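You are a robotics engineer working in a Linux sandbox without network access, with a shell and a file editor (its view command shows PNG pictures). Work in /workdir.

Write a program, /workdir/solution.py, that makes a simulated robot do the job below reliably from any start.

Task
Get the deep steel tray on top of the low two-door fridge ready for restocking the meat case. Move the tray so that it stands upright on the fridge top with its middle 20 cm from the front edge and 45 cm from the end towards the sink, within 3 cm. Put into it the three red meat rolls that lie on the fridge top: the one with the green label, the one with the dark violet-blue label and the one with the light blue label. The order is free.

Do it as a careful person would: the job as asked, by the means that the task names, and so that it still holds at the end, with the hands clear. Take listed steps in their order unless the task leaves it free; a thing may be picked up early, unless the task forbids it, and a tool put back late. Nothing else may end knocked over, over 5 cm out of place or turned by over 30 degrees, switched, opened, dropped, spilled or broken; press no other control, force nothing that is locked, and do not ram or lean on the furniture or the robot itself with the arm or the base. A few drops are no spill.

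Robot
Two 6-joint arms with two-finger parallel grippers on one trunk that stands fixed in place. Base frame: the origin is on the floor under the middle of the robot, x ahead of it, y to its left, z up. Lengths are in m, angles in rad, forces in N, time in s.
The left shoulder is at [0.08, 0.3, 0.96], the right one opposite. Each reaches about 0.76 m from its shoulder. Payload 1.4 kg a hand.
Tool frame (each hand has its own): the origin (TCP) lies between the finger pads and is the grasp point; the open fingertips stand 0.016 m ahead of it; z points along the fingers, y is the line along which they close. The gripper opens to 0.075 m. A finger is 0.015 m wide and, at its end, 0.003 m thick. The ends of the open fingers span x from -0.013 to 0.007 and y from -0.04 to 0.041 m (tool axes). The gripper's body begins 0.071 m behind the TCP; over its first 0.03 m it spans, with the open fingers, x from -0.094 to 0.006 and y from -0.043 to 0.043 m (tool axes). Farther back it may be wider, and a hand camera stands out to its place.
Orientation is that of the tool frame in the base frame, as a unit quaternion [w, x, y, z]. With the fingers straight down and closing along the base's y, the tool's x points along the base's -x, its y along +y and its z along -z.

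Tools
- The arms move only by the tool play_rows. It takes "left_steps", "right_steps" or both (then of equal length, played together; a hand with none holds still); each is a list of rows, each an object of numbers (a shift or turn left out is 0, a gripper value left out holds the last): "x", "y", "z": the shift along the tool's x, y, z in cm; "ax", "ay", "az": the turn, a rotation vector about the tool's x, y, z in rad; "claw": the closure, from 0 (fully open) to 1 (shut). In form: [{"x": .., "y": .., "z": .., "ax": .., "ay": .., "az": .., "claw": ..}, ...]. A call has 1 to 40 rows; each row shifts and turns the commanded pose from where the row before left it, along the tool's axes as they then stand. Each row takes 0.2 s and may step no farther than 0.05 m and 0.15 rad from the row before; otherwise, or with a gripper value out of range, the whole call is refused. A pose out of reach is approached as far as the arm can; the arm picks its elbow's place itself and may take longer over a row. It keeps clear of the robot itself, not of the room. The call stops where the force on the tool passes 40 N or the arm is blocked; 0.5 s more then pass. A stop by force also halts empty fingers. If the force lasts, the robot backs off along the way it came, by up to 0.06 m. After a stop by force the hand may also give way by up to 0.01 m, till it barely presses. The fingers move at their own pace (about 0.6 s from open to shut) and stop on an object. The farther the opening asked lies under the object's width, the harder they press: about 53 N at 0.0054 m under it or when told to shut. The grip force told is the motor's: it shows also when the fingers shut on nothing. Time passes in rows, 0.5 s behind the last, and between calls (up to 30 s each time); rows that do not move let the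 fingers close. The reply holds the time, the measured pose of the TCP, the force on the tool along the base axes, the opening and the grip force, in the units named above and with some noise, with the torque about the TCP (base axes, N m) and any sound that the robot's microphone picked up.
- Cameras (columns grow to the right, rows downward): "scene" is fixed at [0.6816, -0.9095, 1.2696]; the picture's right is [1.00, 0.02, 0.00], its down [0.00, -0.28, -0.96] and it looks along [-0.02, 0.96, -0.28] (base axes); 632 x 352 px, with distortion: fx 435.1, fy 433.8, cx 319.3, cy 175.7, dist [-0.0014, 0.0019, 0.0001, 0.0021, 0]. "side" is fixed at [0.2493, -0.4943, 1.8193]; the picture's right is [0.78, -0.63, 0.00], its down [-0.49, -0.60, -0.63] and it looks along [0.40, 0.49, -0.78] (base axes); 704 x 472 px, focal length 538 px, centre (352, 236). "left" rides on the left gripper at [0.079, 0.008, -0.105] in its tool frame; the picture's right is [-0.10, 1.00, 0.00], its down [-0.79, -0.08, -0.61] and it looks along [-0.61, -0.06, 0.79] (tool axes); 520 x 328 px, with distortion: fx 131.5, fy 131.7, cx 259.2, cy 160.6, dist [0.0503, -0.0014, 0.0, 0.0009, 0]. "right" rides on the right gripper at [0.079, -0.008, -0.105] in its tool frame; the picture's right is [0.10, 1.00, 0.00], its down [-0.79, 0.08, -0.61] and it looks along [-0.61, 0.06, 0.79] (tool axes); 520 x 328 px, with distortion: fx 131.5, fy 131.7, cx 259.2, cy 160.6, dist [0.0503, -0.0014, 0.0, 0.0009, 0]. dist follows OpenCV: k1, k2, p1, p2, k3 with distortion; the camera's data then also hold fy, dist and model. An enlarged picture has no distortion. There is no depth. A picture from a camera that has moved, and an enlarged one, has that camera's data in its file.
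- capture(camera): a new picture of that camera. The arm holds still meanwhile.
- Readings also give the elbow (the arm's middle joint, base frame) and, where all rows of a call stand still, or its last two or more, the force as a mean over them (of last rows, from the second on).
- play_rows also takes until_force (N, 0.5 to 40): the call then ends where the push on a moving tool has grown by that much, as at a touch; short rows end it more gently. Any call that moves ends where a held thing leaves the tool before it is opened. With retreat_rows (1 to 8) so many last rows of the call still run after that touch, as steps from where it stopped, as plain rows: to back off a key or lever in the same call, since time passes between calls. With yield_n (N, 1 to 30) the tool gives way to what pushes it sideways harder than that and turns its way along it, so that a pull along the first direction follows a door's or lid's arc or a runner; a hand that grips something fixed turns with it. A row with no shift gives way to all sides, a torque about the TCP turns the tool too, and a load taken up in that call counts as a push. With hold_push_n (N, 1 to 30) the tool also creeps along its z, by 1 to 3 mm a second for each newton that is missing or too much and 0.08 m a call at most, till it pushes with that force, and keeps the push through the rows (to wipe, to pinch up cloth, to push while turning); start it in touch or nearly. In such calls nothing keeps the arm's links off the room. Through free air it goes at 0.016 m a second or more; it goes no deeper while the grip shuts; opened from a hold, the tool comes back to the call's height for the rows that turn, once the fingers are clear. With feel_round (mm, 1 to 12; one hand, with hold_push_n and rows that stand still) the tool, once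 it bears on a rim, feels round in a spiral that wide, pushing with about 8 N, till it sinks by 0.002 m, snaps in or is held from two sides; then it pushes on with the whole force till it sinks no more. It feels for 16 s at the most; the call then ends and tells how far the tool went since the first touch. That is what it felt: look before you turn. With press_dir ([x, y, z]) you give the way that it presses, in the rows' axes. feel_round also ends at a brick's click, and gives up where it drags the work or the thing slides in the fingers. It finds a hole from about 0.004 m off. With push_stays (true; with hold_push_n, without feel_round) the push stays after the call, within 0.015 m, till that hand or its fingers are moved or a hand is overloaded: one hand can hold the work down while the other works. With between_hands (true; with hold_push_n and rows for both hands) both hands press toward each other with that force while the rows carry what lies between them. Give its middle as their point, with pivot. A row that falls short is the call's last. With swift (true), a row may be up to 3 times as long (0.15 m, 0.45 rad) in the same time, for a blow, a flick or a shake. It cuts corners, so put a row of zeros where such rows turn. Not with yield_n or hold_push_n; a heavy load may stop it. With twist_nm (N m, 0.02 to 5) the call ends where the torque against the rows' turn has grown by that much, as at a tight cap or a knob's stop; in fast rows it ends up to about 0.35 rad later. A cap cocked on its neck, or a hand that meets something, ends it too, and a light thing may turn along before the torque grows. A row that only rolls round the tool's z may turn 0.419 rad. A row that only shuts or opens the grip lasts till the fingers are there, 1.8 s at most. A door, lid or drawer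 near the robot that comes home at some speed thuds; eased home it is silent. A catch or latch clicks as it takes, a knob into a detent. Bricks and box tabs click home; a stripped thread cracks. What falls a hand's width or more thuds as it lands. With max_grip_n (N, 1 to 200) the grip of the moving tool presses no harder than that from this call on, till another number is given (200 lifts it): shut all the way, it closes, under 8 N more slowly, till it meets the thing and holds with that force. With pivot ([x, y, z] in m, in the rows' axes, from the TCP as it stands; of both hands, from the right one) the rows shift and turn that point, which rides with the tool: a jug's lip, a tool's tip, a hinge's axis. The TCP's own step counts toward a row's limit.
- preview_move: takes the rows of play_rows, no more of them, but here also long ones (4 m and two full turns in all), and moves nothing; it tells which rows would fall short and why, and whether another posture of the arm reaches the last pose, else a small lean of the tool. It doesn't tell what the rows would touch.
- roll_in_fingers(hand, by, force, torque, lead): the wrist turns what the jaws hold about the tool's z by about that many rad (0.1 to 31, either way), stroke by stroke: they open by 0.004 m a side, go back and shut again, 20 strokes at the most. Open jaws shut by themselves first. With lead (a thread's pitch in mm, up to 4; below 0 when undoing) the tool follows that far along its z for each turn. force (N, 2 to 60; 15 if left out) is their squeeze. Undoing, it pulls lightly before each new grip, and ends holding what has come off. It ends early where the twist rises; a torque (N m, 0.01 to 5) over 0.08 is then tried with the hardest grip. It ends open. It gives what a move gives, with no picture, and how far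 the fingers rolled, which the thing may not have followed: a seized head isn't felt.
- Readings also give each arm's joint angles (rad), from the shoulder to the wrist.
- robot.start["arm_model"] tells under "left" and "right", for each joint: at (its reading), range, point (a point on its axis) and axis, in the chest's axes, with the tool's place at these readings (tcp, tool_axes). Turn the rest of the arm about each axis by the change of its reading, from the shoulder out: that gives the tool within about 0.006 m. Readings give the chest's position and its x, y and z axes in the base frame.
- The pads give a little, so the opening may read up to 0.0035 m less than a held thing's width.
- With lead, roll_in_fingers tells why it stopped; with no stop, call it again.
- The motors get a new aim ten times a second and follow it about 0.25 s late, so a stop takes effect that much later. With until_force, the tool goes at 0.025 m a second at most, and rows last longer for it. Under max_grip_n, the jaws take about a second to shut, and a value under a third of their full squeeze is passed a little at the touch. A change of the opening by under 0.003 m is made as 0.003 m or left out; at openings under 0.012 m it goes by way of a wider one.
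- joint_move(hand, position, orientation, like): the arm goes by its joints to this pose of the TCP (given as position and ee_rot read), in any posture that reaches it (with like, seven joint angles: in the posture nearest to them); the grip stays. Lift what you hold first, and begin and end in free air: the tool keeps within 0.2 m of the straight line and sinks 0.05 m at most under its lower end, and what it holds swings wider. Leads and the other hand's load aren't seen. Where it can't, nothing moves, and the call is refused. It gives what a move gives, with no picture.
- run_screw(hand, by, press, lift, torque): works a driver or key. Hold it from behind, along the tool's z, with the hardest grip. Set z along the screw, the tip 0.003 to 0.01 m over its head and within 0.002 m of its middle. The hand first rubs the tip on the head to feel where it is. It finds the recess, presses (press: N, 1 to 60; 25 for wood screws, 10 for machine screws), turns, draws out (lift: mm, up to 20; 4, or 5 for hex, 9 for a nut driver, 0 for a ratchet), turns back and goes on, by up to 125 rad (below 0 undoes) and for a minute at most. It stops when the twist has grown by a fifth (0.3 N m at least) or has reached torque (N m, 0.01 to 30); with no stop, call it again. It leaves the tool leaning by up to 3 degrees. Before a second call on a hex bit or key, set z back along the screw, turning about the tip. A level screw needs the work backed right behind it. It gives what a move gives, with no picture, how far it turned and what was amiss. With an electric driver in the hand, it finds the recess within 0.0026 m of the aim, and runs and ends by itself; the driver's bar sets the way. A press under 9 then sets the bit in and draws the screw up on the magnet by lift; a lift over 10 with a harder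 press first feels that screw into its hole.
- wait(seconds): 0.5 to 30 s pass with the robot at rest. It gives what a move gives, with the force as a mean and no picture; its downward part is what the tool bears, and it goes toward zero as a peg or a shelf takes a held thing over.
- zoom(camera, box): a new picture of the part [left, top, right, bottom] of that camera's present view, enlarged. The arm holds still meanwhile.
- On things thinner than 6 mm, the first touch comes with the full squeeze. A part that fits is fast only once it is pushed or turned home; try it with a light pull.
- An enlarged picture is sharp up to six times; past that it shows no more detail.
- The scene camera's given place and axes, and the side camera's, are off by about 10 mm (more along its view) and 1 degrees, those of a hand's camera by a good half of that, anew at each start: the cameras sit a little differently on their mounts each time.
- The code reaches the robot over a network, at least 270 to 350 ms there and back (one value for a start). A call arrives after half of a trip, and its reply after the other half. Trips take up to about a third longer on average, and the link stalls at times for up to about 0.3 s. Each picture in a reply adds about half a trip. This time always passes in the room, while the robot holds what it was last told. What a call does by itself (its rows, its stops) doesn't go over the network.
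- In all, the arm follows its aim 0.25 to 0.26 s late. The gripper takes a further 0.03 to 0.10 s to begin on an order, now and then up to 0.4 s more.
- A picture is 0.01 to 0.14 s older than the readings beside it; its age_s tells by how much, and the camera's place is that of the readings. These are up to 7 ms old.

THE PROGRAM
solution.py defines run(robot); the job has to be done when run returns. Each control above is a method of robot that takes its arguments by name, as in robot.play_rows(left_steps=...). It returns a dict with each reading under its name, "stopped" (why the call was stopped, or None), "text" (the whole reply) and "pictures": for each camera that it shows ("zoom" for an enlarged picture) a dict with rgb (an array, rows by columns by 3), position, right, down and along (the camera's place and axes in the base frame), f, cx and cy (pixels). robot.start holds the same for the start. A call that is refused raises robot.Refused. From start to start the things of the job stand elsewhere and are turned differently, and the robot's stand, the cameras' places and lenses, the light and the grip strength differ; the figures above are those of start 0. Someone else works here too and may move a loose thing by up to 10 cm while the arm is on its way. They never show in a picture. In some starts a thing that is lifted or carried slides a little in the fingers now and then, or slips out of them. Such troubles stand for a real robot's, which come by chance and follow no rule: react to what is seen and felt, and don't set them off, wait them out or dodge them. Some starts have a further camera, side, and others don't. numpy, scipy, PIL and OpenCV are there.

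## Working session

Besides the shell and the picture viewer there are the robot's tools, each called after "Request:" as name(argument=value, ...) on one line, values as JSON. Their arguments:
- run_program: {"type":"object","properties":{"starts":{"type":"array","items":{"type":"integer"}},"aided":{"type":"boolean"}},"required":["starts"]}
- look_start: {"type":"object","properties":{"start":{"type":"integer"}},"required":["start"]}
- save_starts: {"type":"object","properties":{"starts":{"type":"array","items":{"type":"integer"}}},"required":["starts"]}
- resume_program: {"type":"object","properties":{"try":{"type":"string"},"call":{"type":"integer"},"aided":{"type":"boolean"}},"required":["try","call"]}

Start 0 reads:
clock: 0.0
left_position: [0.3073, 0.2979, 0.8854]
left_ee_rot: [0.005, 0.004, 1.0, -0.003]
left_contact_force: [-0.4, 0.4, 1.1]
left_moment: [0.01, 0.04, 0.0]
left_grip_width: 0.0751
left_grip_force: 0.0
left_joint angles: [0.005, 0.136, 0.0, 2.063, 0.934, 1.566, -0.003]
left_elbow: [0.1161, 0.3002, 1.2221]
right_position: [0.3029, -0.2984, 0.8846]
right_ee_rot: [-0.005, -0.005, 1.0, 0.002]
right_contact_force: [0.2, -0.5, 0.3]
right_moment: [0.01, 0.02, 0.03]
right_grip_width: 0.0751
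right_grip_force: 0.1
right_joint angles: [0.005, 0.14, 0.0, 2.066, 0.946, 1.566, -0.005]
right_elbow: [0.1169, -0.3002, 1.2211]
chest position: [-0.0001, 0.0001, 0.9599]
chest axes: [[1.0, 0.0, 0.0], [0.0, 1.0, 0.0], [0.0, 0.0, 1.0]]
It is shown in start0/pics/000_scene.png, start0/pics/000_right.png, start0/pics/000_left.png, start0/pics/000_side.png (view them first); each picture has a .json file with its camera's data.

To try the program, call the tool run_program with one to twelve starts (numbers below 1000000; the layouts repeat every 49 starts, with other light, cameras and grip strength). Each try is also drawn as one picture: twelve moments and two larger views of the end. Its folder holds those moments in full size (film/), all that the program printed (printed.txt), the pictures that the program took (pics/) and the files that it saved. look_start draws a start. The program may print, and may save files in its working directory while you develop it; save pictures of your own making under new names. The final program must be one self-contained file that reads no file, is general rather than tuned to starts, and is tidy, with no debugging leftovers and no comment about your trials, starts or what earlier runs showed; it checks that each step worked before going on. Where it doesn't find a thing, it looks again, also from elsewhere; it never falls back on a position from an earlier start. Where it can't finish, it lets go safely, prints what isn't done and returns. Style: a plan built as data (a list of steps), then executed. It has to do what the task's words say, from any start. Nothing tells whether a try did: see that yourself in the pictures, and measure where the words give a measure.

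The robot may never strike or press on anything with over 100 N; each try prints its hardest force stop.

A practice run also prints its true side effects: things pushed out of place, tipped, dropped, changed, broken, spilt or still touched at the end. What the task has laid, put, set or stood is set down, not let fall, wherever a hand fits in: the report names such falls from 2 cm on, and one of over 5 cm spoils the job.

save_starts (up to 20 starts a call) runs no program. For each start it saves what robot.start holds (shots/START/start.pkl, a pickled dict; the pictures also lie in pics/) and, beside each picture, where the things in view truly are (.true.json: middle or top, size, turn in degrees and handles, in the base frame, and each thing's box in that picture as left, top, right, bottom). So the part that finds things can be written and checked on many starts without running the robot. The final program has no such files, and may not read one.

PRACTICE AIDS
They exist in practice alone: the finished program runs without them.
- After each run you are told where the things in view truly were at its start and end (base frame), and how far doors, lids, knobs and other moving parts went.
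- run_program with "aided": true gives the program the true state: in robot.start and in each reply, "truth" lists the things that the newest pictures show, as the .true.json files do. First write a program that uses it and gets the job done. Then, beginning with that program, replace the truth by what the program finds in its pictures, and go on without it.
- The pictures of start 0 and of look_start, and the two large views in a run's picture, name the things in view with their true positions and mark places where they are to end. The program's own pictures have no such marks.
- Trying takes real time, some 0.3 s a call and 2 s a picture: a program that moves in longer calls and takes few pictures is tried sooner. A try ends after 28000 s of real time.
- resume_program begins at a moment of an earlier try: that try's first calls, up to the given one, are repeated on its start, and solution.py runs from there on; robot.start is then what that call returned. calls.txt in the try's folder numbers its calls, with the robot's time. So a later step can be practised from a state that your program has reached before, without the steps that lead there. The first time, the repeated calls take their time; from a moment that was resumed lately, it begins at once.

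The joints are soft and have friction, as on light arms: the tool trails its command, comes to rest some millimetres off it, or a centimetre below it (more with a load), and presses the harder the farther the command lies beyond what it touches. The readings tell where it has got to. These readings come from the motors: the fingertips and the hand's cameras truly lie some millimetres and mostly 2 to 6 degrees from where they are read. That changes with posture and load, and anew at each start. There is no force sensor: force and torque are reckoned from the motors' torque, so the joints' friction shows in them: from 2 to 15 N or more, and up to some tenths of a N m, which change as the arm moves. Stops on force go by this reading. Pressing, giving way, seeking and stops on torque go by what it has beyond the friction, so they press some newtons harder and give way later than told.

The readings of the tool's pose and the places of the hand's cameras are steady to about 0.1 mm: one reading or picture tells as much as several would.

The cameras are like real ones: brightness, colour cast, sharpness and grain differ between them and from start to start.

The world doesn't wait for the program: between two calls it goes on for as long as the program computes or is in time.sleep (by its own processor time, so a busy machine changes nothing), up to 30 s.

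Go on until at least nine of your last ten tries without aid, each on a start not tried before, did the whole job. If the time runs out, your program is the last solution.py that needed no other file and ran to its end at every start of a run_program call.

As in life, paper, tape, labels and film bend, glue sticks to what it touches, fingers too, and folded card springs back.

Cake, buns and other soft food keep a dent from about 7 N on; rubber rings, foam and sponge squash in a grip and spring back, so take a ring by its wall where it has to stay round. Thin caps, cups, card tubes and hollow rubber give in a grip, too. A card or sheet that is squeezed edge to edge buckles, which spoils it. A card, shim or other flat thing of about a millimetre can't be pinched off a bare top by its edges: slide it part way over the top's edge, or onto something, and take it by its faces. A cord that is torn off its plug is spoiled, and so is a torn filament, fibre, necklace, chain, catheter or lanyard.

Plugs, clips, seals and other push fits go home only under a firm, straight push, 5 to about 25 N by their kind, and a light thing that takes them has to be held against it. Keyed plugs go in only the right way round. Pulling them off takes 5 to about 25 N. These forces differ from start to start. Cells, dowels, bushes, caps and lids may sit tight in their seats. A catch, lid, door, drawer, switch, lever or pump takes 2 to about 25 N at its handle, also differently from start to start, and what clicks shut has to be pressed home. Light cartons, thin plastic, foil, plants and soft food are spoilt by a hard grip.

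```bash
cd /workdir; ls -laR . | head -50; for f in start0/pics/*.json; do echo $f; cat $f; echo; done; nproc; python3 -V; python3 -c "import cv2, numpy, scipy; print(cv2.__version__, numpy.__version__, scipy.__version__)"; pip list 2>/dev/null
```

```text
.:
total 16
drwxr-xr-x  4 agent agent 4096 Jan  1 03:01 .
drwxr-xr-x 22 root  root  4096 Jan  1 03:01 ..
drwxr-xr-x  2 agent agent 4096 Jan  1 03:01 pics
drwxr-xr-x  3 agent agent 4096 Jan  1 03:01 start0

./pics:
total 8
drwxr-xr-x 2 agent agent 4096 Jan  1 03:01 .
drwxr-xr-x 4 agent agent 4096 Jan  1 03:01 ..

./start0:
total 12
drwxr-xr-x 3 agent agent 4096 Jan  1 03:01 .
drwxr-xr-x 4 agent agent 4096 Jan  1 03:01 ..
drwxr-xr-x 2 agent agent 4096 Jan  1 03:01 pics

./start0/pics:
total 1280
drwxr-xr-x 2 agent agent   4096 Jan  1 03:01 .
drwxr-xr-x 3 agent agent   4096 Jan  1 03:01 ..
-rw-r--r-- 1 agent agent    270 Jan  1  1970 000_left.json
-rw-r--r-- 1 agent agent 264903 Jan  1  1970 000_left.png
-rw-r--r-- 1 agent agent    273 Jan  1  1970 000_right.json
-rw-r--r-- 1 agent agent 214846 Jan  1  1970 000_right.png
-rw-r--r-- 1 agent agent    276 Jan  1  1970 000_scene.json
-rw-r--r-- 1 agent agent 319266 Jan  1  1970 000_scene.png
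-rw-r--r-- 1 agent agent    197 Jan  1  1970 000_side.json
-rw-r--r-- 1 agent agent 481148 Jan  1  1970 000_side.png
start0/pics/000_left.json
{"position": [0.2276, 0.3077, 0.99], "right": [0.1062, 0.9943, -0.0054], "down": [0.7805, -0.08, 0.6199], "along": [0.616, -0.0701, -0.7847], "f": 131.5, "cx": 259.2, "cy": 160.6, "fy": 131.7, "dist": [0.0503, -0.0014, 0.0, 0.0009, 0], "model": "radial", "age_s": 0.043}
start0/pics/000_right.json
{"position": [0.2246, -0.3076, 0.9909], "right": [-0.1075, 0.9942, 0.0054], "down": [0.7928, 0.0824, 0.6039], "along": [0.5999, 0.0692, -0.797], "f": 131.5, "cx": 259.2, "cy": 160.6, "fy": 131.7, "dist": [0.0503, -0.0014, 0.0, 0.0009, 0], "model": "radial", "age_s": 0.047}
start0/pics/000_scene.json
{"position": [0.6816, -0.9095, 1.2696], "right": [0.9999, 0.0163, 0.0], "down": [0.0046, -0.2808, -0.9598], "along": [-0.0157, 0.9596, -0.2808], "f": 435.1, "cx": 319.3, "cy": 175.7, "fy": 433.8, "dist": [-0.0014, 0.0019, 0.0001, 0.0021, 0], "model": "radial", "age_s": 0.031}
start0/pics/000_side.json
{"position": [0.2493, -0.4943, 1.8193], "right": [0.778, -0.6283, 0.0], "down": [-0.4882, -0.6045, -0.6295], "along": [0.3955, 0.4897, -0.777], "f": 538.4, "cx": 352.0, "cy": 236.0, "age_s": 0.027}
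2
Python 3.13.15
4.12.0 2.3.5 1.16.1
```

View /workdir/start0/pics/000_scene.png

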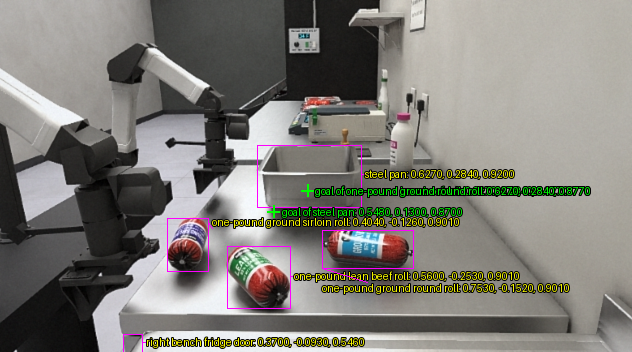

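View /workdir/start0/pics/000_side.png

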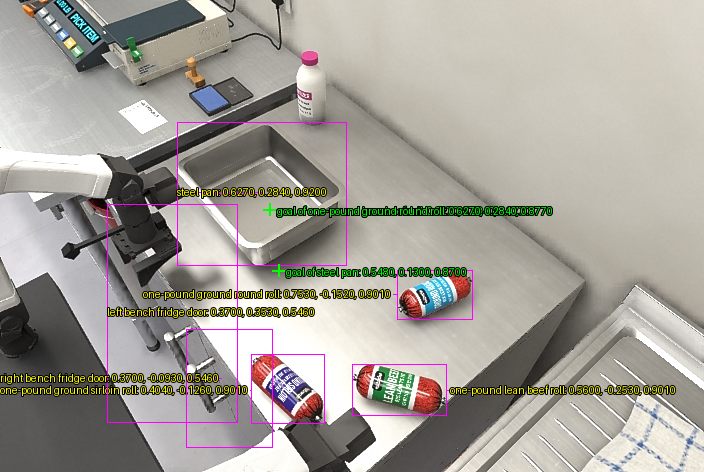

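View /workdir/start0/pics/000_left.png

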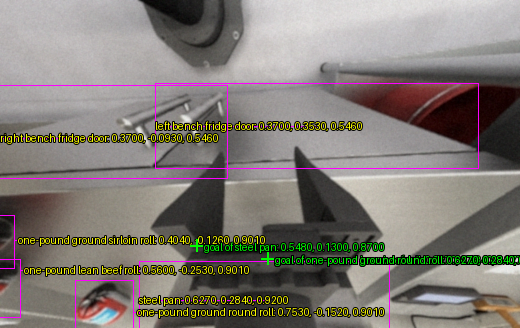

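View /workdir/start0/pics/000_right.png

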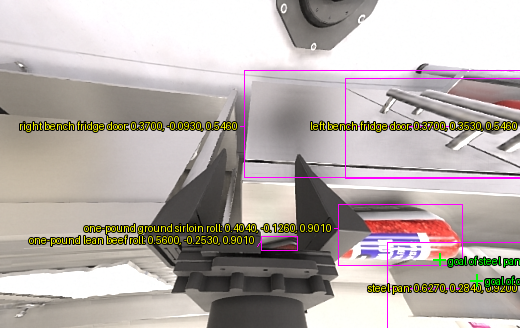

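Request:
save_starts(starts=[0,1,2,3,4,5,6,7,8,9,10,11,12,13,14,15,16,17,18,19])

```text
shots/0: start.pkl, pics/000_scene.true.json, pics/000_right.true.json, pics/000_left.true.json, pics/000_side.true.json
shots/1: start.pkl, pics/000_scene.true.json, pics/000_right.true.json, pics/000_left.true.json, pics/000_side.true.json
shots/2: start.pkl, pics/000_scene.true.json, pics/000_right.true.json, pics/000_left.true.json, pics/000_side.true.json
shots/3: start.pkl, pics/000_scene.true.json, pics/000_right.true.json, pics/000_left.true.json, pics/000_side.true.json
shots/4: start.pkl, pics/000_scene.true.json, pics/000_right.true.json, pics/000_left.true.json, pics/000_side.true.json
shots/5: start.pkl, pics/000_scene.true.json, pics/000_right.true.json, pics/000_left.true.json, pics/000_side.true.json
shots/6: start.pkl, pics/000_scene.true.json, pics/000_right.true.json, pics/000_left.true.json, pics/000_side.true.json
shots/7: start.pkl, pics/000_scene.true.json, pics/000_right.true.json, pics/000_left.true.json, pics/000_side.true.json
shots/8: start.pkl, pics/000_scene.true.json, pics/000_right.true.json, pics/000_left.true.json, pics/000_side.true.json
shots/9: start.pkl, pics/000_scene.true.json, pics/000_right.true.json, pics/000_left.true.json, pics/000_side.true.json
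shots/10: start.pkl, pics/000_scene.true.json, pics/000_right.true.json, pics/000_left.true.json, pics/000_side.true.json
shots/11: start.pkl, pics/000_scene.true.json, pics/000_right.true.json, pics/000_left.true.json, pics/000_side.true.json
shots/12: start.pkl, pics/000_scene.true.json, pics/000_right.true.json, pics/000_left.true.json, pics/000_side.true.json
shots/13: start.pkl, pics/000_scene.true.json, pics/000_right.true.json, pics/000_left.true.json, pics/000_side.true.json
shots/14: start.pkl, pics/000_scene.true.json, pics/000_right.true.json, pics/000_left.true.json, pics/000_side.true.json
shots/15: start.pkl, pics/000_scene.true.json, pics/000_right.true.json, pics/000_left.true.json, pics/000_side.true.json
shots/16: start.pkl, pics/000_scene.true.json, pics/000_right.true.json, pics/000_left.true.json, pics/000_side.true.json
shots/17: start.pkl, pics/000_scene.true.json, pics/000_right.true.json, pics/000_left.true.json, pics/000_side.true.json
shots/18: start.pkl, pics/000_scene.true.json, pics/000_right.true.json, pics/000_left.true.json, pics/000_side.true.json
shots/19: start.pkl, pics/000_scene.true.json, pics/000_right.true.json, pics/000_left.true.json, pics/000_side.true.json
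```

Request:
save_starts(starts=[20,21,22,23,24,25,26,27,28,29,30,31,32,33,34,35,36,37,38,39])

```text
shots/20: start.pkl, pics/000_scene.true.json, pics/000_right.true.json, pics/000_left.true.json, pics/000_side.true.json
shots/21: start.pkl, pics/000_scene.true.json, pics/000_right.true.json, pics/000_left.true.json, pics/000_side.true.json
shots/22: start.pkl, pics/000_scene.true.json, pics/000_right.true.json, pics/000_left.true.json, pics/000_side.true.json
shots/23: start.pkl, pics/000_scene.true.json, pics/000_right.true.json, pics/000_left.true.json, pics/000_side.true.json
shots/24: start.pkl, pics/000_scene.true.json, pics/000_right.true.json, pics/000_left.true.json, pics/000_side.true.json
shots/25: start.pkl, pics/000_scene.true.json, pics/000_right.true.json, pics/000_left.true.json, pics/000_side.true.json
shots/26: start.pkl, pics/000_scene.true.json, pics/000_right.true.json, pics/000_left.true.json, pics/000_side.true.json
shots/27: start.pkl, pics/000_scene.true.json, pics/000_right.true.json, pics/000_left.true.json, pics/000_side.true.json
shots/28: start.pkl, pics/000_scene.true.json, pics/000_right.true.json, pics/000_left.true.json, pics/000_side.true.json
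shots/29: start.pkl, pics/000_scene.true.json, pics/000_right.true.json, pics/000_left.true.json, pics/000_side.true.json
shots/30: start.pkl, pics/000_scene.true.json, pics/000_right.true.json, pics/000_left.true.json, pics/000_side.true.json
shots/31: start.pkl, pics/000_scene.true.json, pics/000_right.true.json, pics/000_left.true.json, pics/000_side.true.json
shots/32: start.pkl, pics/000_scene.true.json, pics/000_right.true.json, pics/000_left.true.json, pics/000_side.true.json
shots/33: start.pkl, pics/000_scene.true.json, pics/000_right.true.json, pics/000_left.true.json, pics/000_side.true.json
shots/34: start.pkl, pics/000_scene.true.json, pics/000_right.true.json, pics/000_left.true.json, pics/000_side.true.json
shots/35: start.pkl, pics/000_scene.true.json, pics/000_right.true.json, pics/000_left.true.json, pics/000_side.true.json
shots/36: start.pkl, pics/000_scene.true.json, pics/000_right.true.json, pics/000_left.true.json, pics/000_side.true.json
shots/37: start.pkl, pics/000_scene.true.json, pics/000_right.true.json, pics/000_left.true.json, pics/000_side.true.json
shots/38: start.pkl, pics/000_scene.true.json, pics/000_right.true.json, pics/000_left.true.json, pics/000_side.true.json
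shots/39: start.pkl, pics/000_scene.true.json, pics/000_right.true.json, pics/000_left.true.json, pics/000_side.true.json
```

Request:
save_starts(starts=[40,41,42,43,44,45,46,47,48,49,50,51,52,53,54,55,56,57,58,59])

```text
shots/40: start.pkl, pics/000_scene.true.json, pics/000_right.true.json, pics/000_left.true.json, pics/000_side.true.json
shots/41: start.pkl, pics/000_scene.true.json, pics/000_right.true.json, pics/000_left.true.json, pics/000_side.true.json
shots/42: start.pkl, pics/000_scene.true.json, pics/000_right.true.json, pics/000_left.true.json, pics/000_side.true.json
shots/43: start.pkl, pics/000_scene.true.json, pics/000_right.true.json, pics/000_left.true.json, pics/000_side.true.json
shots/44: start.pkl, pics/000_scene.true.json, pics/000_right.true.json, pics/000_left.true.json, pics/000_side.true.json
shots/45: start.pkl, pics/000_scene.true.json, pics/000_right.true.json, pics/000_left.true.json, pics/000_side.true.json
shots/46: start.pkl, pics/000_scene.true.json, pics/000_right.true.json, pics/000_left.true.json, pics/000_side.true.json
shots/47: start.pkl, pics/000_scene.true.json, pics/000_right.true.json, pics/000_left.true.json, pics/000_side.true.json
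shots/48: start.pkl, pics/000_scene.true.json, pics/000_right.true.json, pics/000_left.true.json, pics/000_side.true.json
shots/49: start.pkl, pics/000_scene.true.json, pics/000_right.true.json, pics/000_left.true.json, pics/000_side.true.json
shots/50: start.pkl, pics/000_scene.true.json, pics/000_right.true.json, pics/000_left.true.json, pics/000_side.true.json
shots/51: start.pkl, pics/000_scene.true.json, pics/000_right.true.json, pics/000_left.true.json, pics/000_side.true.json
shots/52: start.pkl, pics/000_scene.true.json, pics/000_right.true.json, pics/000_left.true.json, pics/000_side.true.json
shots/53: start.pkl, pics/000_scene.true.json, pics/000_right.true.json, pics/000_left.true.json, pics/000_side.true.json
shots/54: start.pkl, pics/000_scene.true.json, pics/000_right.true.json, pics/000_left.true.json, pics/000_side.true.json
shots/55: start.pkl, pics/000_scene.true.json, pics/000_right.true.json, pics/000_left.true.json, pics/000_side.true.json
shots/56: start.pkl, pics/000_scene.true.json, pics/000_right.true.json, pics/000_left.true.json, pics/000_side.true.json
shots/57: start.pkl, pics/000_scene.true.json, pics/000_right.true.json, pics/000_left.true.json, pics/000_side.true.json
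shots/58: start.pkl, pics/000_scene.true.json, pics/000_right.true.json, pics/000_left.true.json, pics/000_side.true.json
shots/59: start.pkl, pics/000_scene.true.json, pics/000_right.true.json, pics/000_left.true.json, pics/000_side.true.json
```

```bash
cd /workdir; ls shots/0 shots/0/pics; cat shots/0/pics/000_scene.true.json; echo; cat shots/0/pics/000_side.true.json; python3 -c "
import pickle
s=pickle.load(open('shots/0/start.pkl','rb'))
for k,v in s.items():
    if k=='pictures':
        for c,p in v.items(): print(c,{a:(b if a!='rgb' else b.shape) for a,b in p.items()})
    else: print(k,':',v)
"
```

```text
shots/0:
pics
start.pkl

shots/0/pics:
000_left.json
000_left.png
000_left.true.json
000_right.json
000_right.png
000_right.true.json
000_scene.json
000_scene.png
000_scene.true.json
000_side.json
000_side.png
000_side.true.json
{"time_s": 0.0, "things": [{"name": "steel pan", "centre": [0.627, 0.284, 0.92], "size": [0.325, 0.265, 0.1], "yaw": -90.0, "tilt": 0, "foot_top_z": [0.87, 0.97], "box": [257, 145, 361, 207]}, {"name": "bench fridge top", "top": [0.698, 0.13, 0.87], "size": [0.888, 0.684], "yaw": -90.0}, {"name": "one-pound lean beef roll", "centre": [0.56, -0.253, 0.901], "size": [0.166, 0.063, 0.062], "yaw": -55.0, "tilt": 0, "foot_top_z": [0.87, 0.931], "box": [227, 246, 290, 308]}, {"name": "one-pound ground sirloin roll", "centre": [0.404, -0.126, 0.901], "size": [0.166, 0.063, 0.062], "yaw": 99.0, "tilt": 0, "foot_top_z": [0.87, 0.931], "box": [167, 218, 208, 271]}, {"name": "one-pound ground round roll", "centre": [0.753, -0.152, 0.901], "size": [0.166, 0.063, 0.062], "yaw": -13.0, "tilt": 0, "foot_top_z": [0.87, 0.931], "box": [322, 230, 413, 268]}, {"name": "left bench fridge door", "centre": [0.37, 0.353, 0.546], "handles": [[0.298, 0.178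, 0.67]], "moves": "turns", "axis": [0.0, 0.0, -1.0], "pivot": [0.348, 0.577, 0.545], "now": 0.0, "shut_open": [0.0, 105.0]}, {"name": "right bench fridge door", "centre": [0.37, -0.093, 0.546], "handles": [[0.298, 0.082, 0.67]], "moves": "turns", "axis": [0.0, 0.0, 1.0], "pivot": [0.348, -0.317, 0.545], "now": 0.0, "shut_open": [0.0, 105.0], "box": [123, 334, 142, 354]}]}
{"time_s": 0.0, "things": [{"name": "steel pan", "centre": [0.627, 0.284, 0.92], "size": [0.325, 0.265, 0.1], "yaw": -90.0, "tilt": 0, "foot_top_z": [0.87, 0.97], "box": [177, 122, 346, 265]}, {"name": "bench fridge top", "top": [0.698, 0.13, 0.87], "size": [0.888, 0.684], "yaw": -90.0}, {"name": "one-pound lean beef roll", "centre": [0.56, -0.253, 0.901], "size": [0.166, 0.063, 0.062], "yaw": -55.0, "tilt": 0, "foot_top_z": [0.87, 0.931], "box": [352, 364, 446, 415]}, {"name": "one-pound ground sirloin roll", "centre": [0.404, -0.126, 0.901], "size": [0.166, 0.063, 0.062], "yaw": 99.0, "tilt": 0, "foot_top_z": [0.87, 0.931], "box": [251, 354, 324, 423]}, {"name": "one-pound ground round roll", "centre": [0.753, -0.152, 0.901], "size": [0.166, 0.063, 0.062], "yaw": -13.0, "tilt": 0, "foot_top_z": [0.87, 0.931], "box": [397, 270, 472, 319]}, {"name": "left bench fridge door", "centre": [0.37, 0.353, 0.546], "handles": [[0.298, 0.178, 0.67]], "moves": "turns", "axis": [0.0, 0.0, -1.0], "pivot": [0.348, 0.577, 0.545], "now": 0.0, "shut_open": [0.0, 105.0], "box": [107, 204, 237, 422]}, {"name": "right bench fridge door", "centre": [0.37, -0.093, 0.546], "handles": [[0.298, 0.082, 0.67]], "moves": "turns", "axis": [0.0, 0.0, 1.0], "pivot": [0.348, -0.317, 0.545], "now": 0.0, "shut_open": [0.0, 105.0], "box": [186, 329, 272, 447]}]}stopped : None
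text : clock: 0.0
left_position: [0.3073, 0.2979, 0.8854]
left_ee_rot: [0.005, 0.004, 1.0, -0.003]
left_contact_force: [-0.4, 0.4, 1.1]
left_moment: [0.01, 0.04, 0.0]
left_grip_width: 0.0751
left_grip_force: 0.0
left_joint angles: [0.005, 0.136, 0.0, 2.063, 0.934, 1.566, -0.003]
left_elbow: [0.1161, 0.3002, 1.2221]
right_position: [0.3029, -0.2984, 0.8846]
right_ee_rot: [-0.005, -0.005, 1.0, 0.002]
right_contact_force: [0.2, -0.5, 0.3]
right_moment: [0.01, 0.02, 0.03]
right_grip_width: 0.0751
right_grip_force: 0.1
right_joint angles: [0.005, 0.14, 0.0, 2.066, 0.946, 1.566, -0.005]
right_elbow: [0.1169, -0.3002, 1.2211]
chest position: [-0.0001, 0.0001, 0.9599]
chest axes: [[1.0, 0.0, 0.0], [0.0, 1.0, 0.0], [0.0, 0.0, 1.0]]
clock : 0.0
left_position : [0.3073, 0.2979, 0.8854]
left_ee_rot : [0.005, 0.004, 1.0, -0.003]
left_contact_force : [-0.4, 0.4, 1.1]
left_moment : [0.01, 0.04, 0.0]
left_grip_width : 0.0751
left_grip_force : 0.0
left_joint angles : [0.005, 0.136, 0.0, 2.063, 0.934, 1.566, -0.003]
left_elbow : [0.1161, 0.3002, 1.2221]
right_position : [0.3029, -0.2984, 0.8846]
right_ee_rot : [-0.005, -0.005, 1.0, 0.002]
right_contact_force : [0.2, -0.5, 0.3]
right_moment : [0.01, 0.02, 0.03]
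right_grip_width : 0.0751
right_grip_force : 0.1
right_joint angles : [0.005, 0.14, 0.0, 2.066, 0.946, 1.566, -0.005]
right_elbow : [0.1169, -0.3002, 1.2211]
chest position : [-0.0001, 0.0001, 0.9599]
chest axes : [[1.0, 0.0, 0.0], [0.0, 1.0, 0.0], [0.0, 0.0, 1.0]]
scene {'position': array([ 0.6816, -0.9095,  1.2696]), 'right': array([0.9999, 0.0163, 0.    ]), 'down': array([ 0.0046, -0.2808, -0.9598]), 'along': array([-0.0157,  0.9596, -0.2808]), 'f': 435.1, 'cx': 319.3, 'cy': 175.7, 'fy': 433.8, 'dist': array([-0.0014,  0.0019,  0.0001,  0.0021,  0.    ]), 'model': 'radial', 'age_s': 0.031, 'rgb': (352, 632, 3)}
right {'position': array([ 0.2246, -0.3076,  0.9909]), 'right': array([-0.1075,  0.9942,  0.0054]), 'down': array([0.7928, 0.0824, 0.6039]), 'along': array([ 0.5999,  0.0692, -0.797 ]), 'f': 131.5, 'cx': 259.2, 'cy': 160.6, 'fy': 131.7, 'dist': array([ 0.0503, -0.0014,  0.    ,  0.0009,  0.    ]), 'model': 'radial', 'age_s': 0.047, 'rgb': (328, 520, 3)}
left {'position': array([0.2276, 0.3077, 0.99  ]), 'right': array([ 0.1062,  0.9943, -0.0054]), 'down': array([ 0.7805, -0.08  ,  0.6199]), 'along': array([ 0.616 , -0.0701, -0.7847]), 'f': 131.5, 'cx': 259.2, 'cy': 160.6, 'fy': 131.7, 'dist': array([ 0.0503, -0.0014,  0.    ,  0.0009,  0.    ]), 'model': 'radial', 'age_s': 0.043, 'rgb': (328, 520, 3)}
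side {'position': array([ 0.2493, -0.4943,  1.8193]), 'right': array([ 0.778 , -0.6283,  0.    ]), 'down': array([-0.4882, -0.6045, -0.6295]), 'along': array([ 0.3955,  0.4897, -0.777 ]), 'f': 538.4, 'cx': 352.0, 'cy': 236.0, 'age_s': 0.027, 'rgb': (472, 704, 3)}
arm_model : {'left': {'at': [0.00506, 0.13544, 0.0, 2.06315, 0.9341, 1.56469, -0.00401], 'range': [[-2.58309, 3.01942], [-1.53589, 2.05949], [0.0, 0.0], [0.03491, 3.05433], [-1.53589, 1.53589], [0.03491, 3.10669], [-2.05949, 2.05949]], 'point': [[0.06, 0.3, -0.0409], [0.08, 0.2999, 0.0], [0.08, 0.2999, 0.0], [0.1157, 0.2997, 0.2616], [0.3492, 0.2985, 0.1662], [0.3893, 0.2984, 0.0926], [0.3501, 0.2983, 0.0569]], 'axis': [[0.0, 0.0, -1.0], [0.005, 1.0, 0.0], [0.0, 0.0, 0.0], [0.005, 1.0, 0.0], [0.005, 1.0, 0.0], [1.0, -0.005, 0.0089], [-0.0088, 0.0061, 0.9999]], 'slides': [False, False, False, False, False, False, False], 'tcp': [0.3073, 0.2979, -0.0745], 'tool_axes': [[-0.9999, 0.009, -0.0089], [0.0091, 0.9999, -0.006], [0.0088, -0.0061, -0.9999]]}, 'right': {'at': [0.00489, 0.13893, 0.0, 2.06664, 0.94684, 1.56608, -0.00506], 'range': [[-2.58309, 3.01942], [-1.53589, 2.05949], [0.0, 0.0], [0.03491, 3.05433], [-1.53589, 1.53589], [0.03491, 3.10669], [-2.05949, 2.05949]], 'point': [[0.06, -0.3, -0.0409], [0.08, -0.2999, 0.0], [0.08, -0.2999, 0.0], [0.1166, -0.2997, 0.2615], [0.3494, -0.2986, 0.1645], [0.3881, -0.2984, 0.09], [0.3482, -0.2984, 0.0552]], 'axis': [[0.0, 0.0, 1.0], [-0.0049, 1.0, 0.0], [0.0, 0.0, 0.0], [-0.0049, 1.0, 0.0], [-0.0049, 1.0, 0.0], [-0.9999, -0.0049, 0.0109], [-0.0109, 0.0046, -0.9999]], 'slides': [False, False, False, False, False, False, False], 'tcp': [0.3028, -0.2983, -0.0753], 'tool_axes': [[-0.9999, -0.01, 0.0108], [-0.01, 0.9999, 0.0047], [-0.0109, 0.0046, -0.9999]]}}
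```

```bash
cd /workdir; cat > summ.py <<'E'
import pickle,json,glob,numpy as np
for i in range(60):
    s=pickle.load(open(f'shots/{i}/start.pkl','rb'))
    T={}
    for f in glob.glob(f'shots/{i}/pics/*.true.json'):
        for t in json.load(open(f))['things']: T[t['name']]=t
    top=T['bench fridge top']; p=T['steel pan']
    o=f"{i:2d} {'S' if 'side' in s['pictures'] else '-'} top {top['top']} {top['size']} {top['yaw']} pan {p['centre'][:2]} {p['size']} {p['yaw']:.0f} |"
    for n in T:
        if 'roll' in n: o+=f" {n.split()[-2][:4]} {T[n]['centre'][:2]} {T[n]['yaw']:.0f}"
    o+=str([n for n in T if 'roll' not in n and 'door' not in n and n not in('steel pan','bench fridge top')])
    print(o)
for i in range(0,60,3):
    s=pickle.load(open(f'shots/{i}/start.pkl','rb'))
    print(i,s['left_position'],s['right_position'],s['chest position'])
    for c in ('scene','side','left'):
        if c in s['pictures']:
            p=s['pictures'][c]; print('   ',c,p['position'],p['along'],p['right'],p['f'],p['rgb'].shape,p.get('dist'),p.get('model'))
E
python3 summ.py
```

```text
 0 S top [0.698, 0.13, 0.87] [0.888, 0.684] -90.0 pan [0.627, 0.284] [0.325, 0.265, 0.1] -90 | beef [0.56, -0.253] -55 sirl [0.404, -0.126] 99 roun [0.753, -0.152] -13[]
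 1 S top [0.698, 0.13, 0.87] [0.888, 0.684] -90.0 pan [0.65, 0.204] [0.325, 0.265, 0.1] -90 | beef [0.483, -0.131] -87 sirl [0.373, -0.09] -90 roun [0.731, -0.217] -115[]
 2 S top [0.698, 0.03, 0.87] [0.888, 0.684] -90.0 pan [0.519, 0.274] [0.325, 0.265, 0.1] -90 | beef [0.482, -0.254] 71 sirl [0.373, -0.19] -90 roun [0.723, -0.24] 172['log card']
 3 S top [0.698, 0.13, 0.87] [0.888, 0.684] -90.0 pan [0.602, 0.249] [0.325, 0.265, 0.1] -90 | beef [0.626, -0.192] -98 sirl [0.432, -0.121] 51 roun [0.762, -0.225] 46[]
 4 S top [0.698, 0.08, 0.87] [0.888, 0.684] -90.0 pan [0.733, 0.095] [0.325, 0.265, 0.1] -90 | beef [0.607, -0.261] 108 sirl [0.469, -0.078] -157 roun [0.798, -0.177] -6[]
 5 S top [0.698, 0.13, 0.87] [0.888, 0.684] -90.0 pan [0.594, 0.349] [0.325, 0.265, 0.1] -90 | beef [0.604, -0.205] -105 sirl [0.431, -0.196] -167 roun [0.836, -0.222] 9[]
 6 S top [0.748, 0.08, 0.87] [0.888, 0.684] -90.0 pan [0.731, 0.174] [0.325, 0.265, 0.1] -90 | beef [0.547, -0.242] 90 sirl [0.448, -0.115] 97 roun [0.768, -0.241] -111[]
 7 S top [0.648, 0.08, 0.87] [0.888, 0.684] -90.0 pan [0.575, 0.214] [0.325, 0.265, 0.1] -90 | beef [0.485, -0.311] 161 sirl [0.387, -0.116] -59 roun [0.748, -0.203] -123[]
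 8 S top [0.648, 0.08, 0.87] [0.888, 0.684] -90.0 pan [0.662, 0.256] [0.325, 0.265, 0.1] -90 | beef [0.526, -0.304] -129 sirl [0.447, -0.098] 72 roun [0.819, -0.218] -118[]
 9 S top [0.648, 0.08, 0.87] [0.888, 0.684] -90.0 pan [0.561, 0.207] [0.325, 0.265, 0.1] -90 | beef [0.531, -0.268] 3 sirl [0.409, -0.056] 52 roun [0.778, -0.258] -4[]
10 S top [0.748, 0.13, 0.87] [0.888, 0.684] -90.0 pan [0.571, 0.325] [0.325, 0.265, 0.1] -90 | beef [0.612, -0.256] 52 sirl [0.488, -0.051] 143 roun [0.801, -0.236] -38[]
11 S top [0.698, 0.08, 0.87] [0.888, 0.684] -90.0 pan [0.693, 0.189] [0.325, 0.265, 0.1] -90 | beef [0.574, -0.293] 56 sirl [0.525, -0.065] -180 roun [0.83, -0.186] -62[]
12 S top [0.648, 0.13, 0.87] [0.888, 0.684] -90.0 pan [0.664, 0.235] [0.325, 0.265, 0.1] -90 | beef [0.542, -0.242] 82 sirl [0.387, -0.234] 168 roun [0.783, -0.219] 16['log card']
13 S top [0.648, 0.13, 0.87] [0.888, 0.684] -90.0 pan [0.58, 0.191] [0.325, 0.265, 0.1] -90 | beef [0.469, -0.25] 10 sirl [0.526, -0.055] 4 roun [0.728, -0.153] 139[]
14 S top [0.698, 0.13, 0.87] [0.888, 0.684] -90.0 pan [0.533, 0.306] [0.325, 0.265, 0.1] -90 | beef [0.634, -0.179] 67 sirl [0.455, -0.096] 139 roun [0.835, -0.201] -172['log card']
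15 S top [0.698, 0.13, 0.87] [0.888, 0.684] -90.0 pan [0.648, 0.294] [0.325, 0.265, 0.1] -90 | beef [0.561, -0.26] 145 sirl [0.514, -0.047] -140 roun [0.765, -0.192] -77[]
16 S top [0.648, 0.13, 0.87] [0.888, 0.684] -90.0 pan [0.658, 0.23] [0.325, 0.265, 0.1] -90 | beef [0.6, -0.211] 97 sirl [0.397, -0.089] -121 roun [0.762, -0.064] -70['log card']
17 S top [0.698, 0.13, 0.87] [0.888, 0.684] -90.0 pan [0.647, 0.197] [0.325, 0.265, 0.1] -90 | beef [0.476, -0.132] 103 sirl [0.373, -0.117] -89 roun [0.723, -0.218] 137[]
18 S top [0.698, 0.08, 0.87] [0.888, 0.684] -90.0 pan [0.65, 0.229] [0.325, 0.265, 0.1] -90 | beef [0.585, -0.298] -103 sirl [0.559, -0.114] 162 roun [0.774, -0.239] -149[]
19 S top [0.648, 0.08, 0.87] [0.888, 0.684] -90.0 pan [0.588, 0.217] [0.325, 0.265, 0.1] -90 | beef [0.474, -0.267] -88 sirl [0.359, -0.085] -3 roun [0.695, -0.28] 94[]
20 S top [0.648, 0.08, 0.87] [0.888, 0.684] -90.0 pan [0.61, 0.181] [0.325, 0.265, 0.1] -90 | beef [0.571, -0.328] -1 sirl [0.385, -0.089] -25 roun [0.715, -0.139] 93[]
21 S top [0.698, 0.13, 0.87] [0.888, 0.684] -90.0 pan [0.728, 0.188] [0.325, 0.265, 0.1] -90 | beef [0.599, -0.188] -83 sirl [0.413, -0.128] 67 roun [0.772, -0.165] 59[]
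22 S top [0.648, -0.02, 0.87] [0.888, 0.684] -90.0 pan [0.636, 0.138] [0.325, 0.265, 0.1] -90 | beef [0.523, -0.308] -85 sirl [0.371, -0.172] 119 roun [0.788, -0.284] -23['log card']
23 S top [0.648, 0.18, 0.87] [0.888, 0.684] -90.0 pan [0.508, 0.314] [0.325, 0.265, 0.1] -90 | beef [0.49, -0.196] 61 sirl [0.325, -0.148] 95 roun [0.707, -0.176] -53[]
24 S top [0.698, 0.13, 0.87] [0.888, 0.684] -90.0 pan [0.527, 0.27] [0.325, 0.265, 0.1] -90 | beef [0.599, -0.224] -101 sirl [0.425, -0.113] 135 roun [0.819, -0.228] 114[]
25 S top [0.698, 0.13, 0.87] [0.888, 0.684] -90.0 pan [0.511, 0.21] [0.325, 0.265, 0.1] -91 | beef [0.53, -0.133] 65 sirl [0.387, -0.103] 79 roun [0.7, -0.209] -153[]
26 S top [0.748, 0.18, 0.87] [0.888, 0.684] -90.0 pan [0.671, 0.212] [0.325, 0.265, 0.1] -90 | beef [0.508, -0.136] 95 sirl [0.435, 0.057] 76 roun [0.813, -0.105] -107[]
27 S top [0.648, 0.13, 0.87] [0.888, 0.684] -90.0 pan [0.635, 0.283] [0.325, 0.265, 0.1] -90 | beef [0.635, -0.245] -174 sirl [0.402, -0.108] 7 roun [0.802, -0.097] 57['log card']Traceback (most recent call last):
  File "/workdir/summ.py", line 7, in <module>
    top=T['bench fridge top']; p=T['steel pan']
        ~^^^^^^^^^^^^^^^^^^^^
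KeyError: 'bench fridge top'
```

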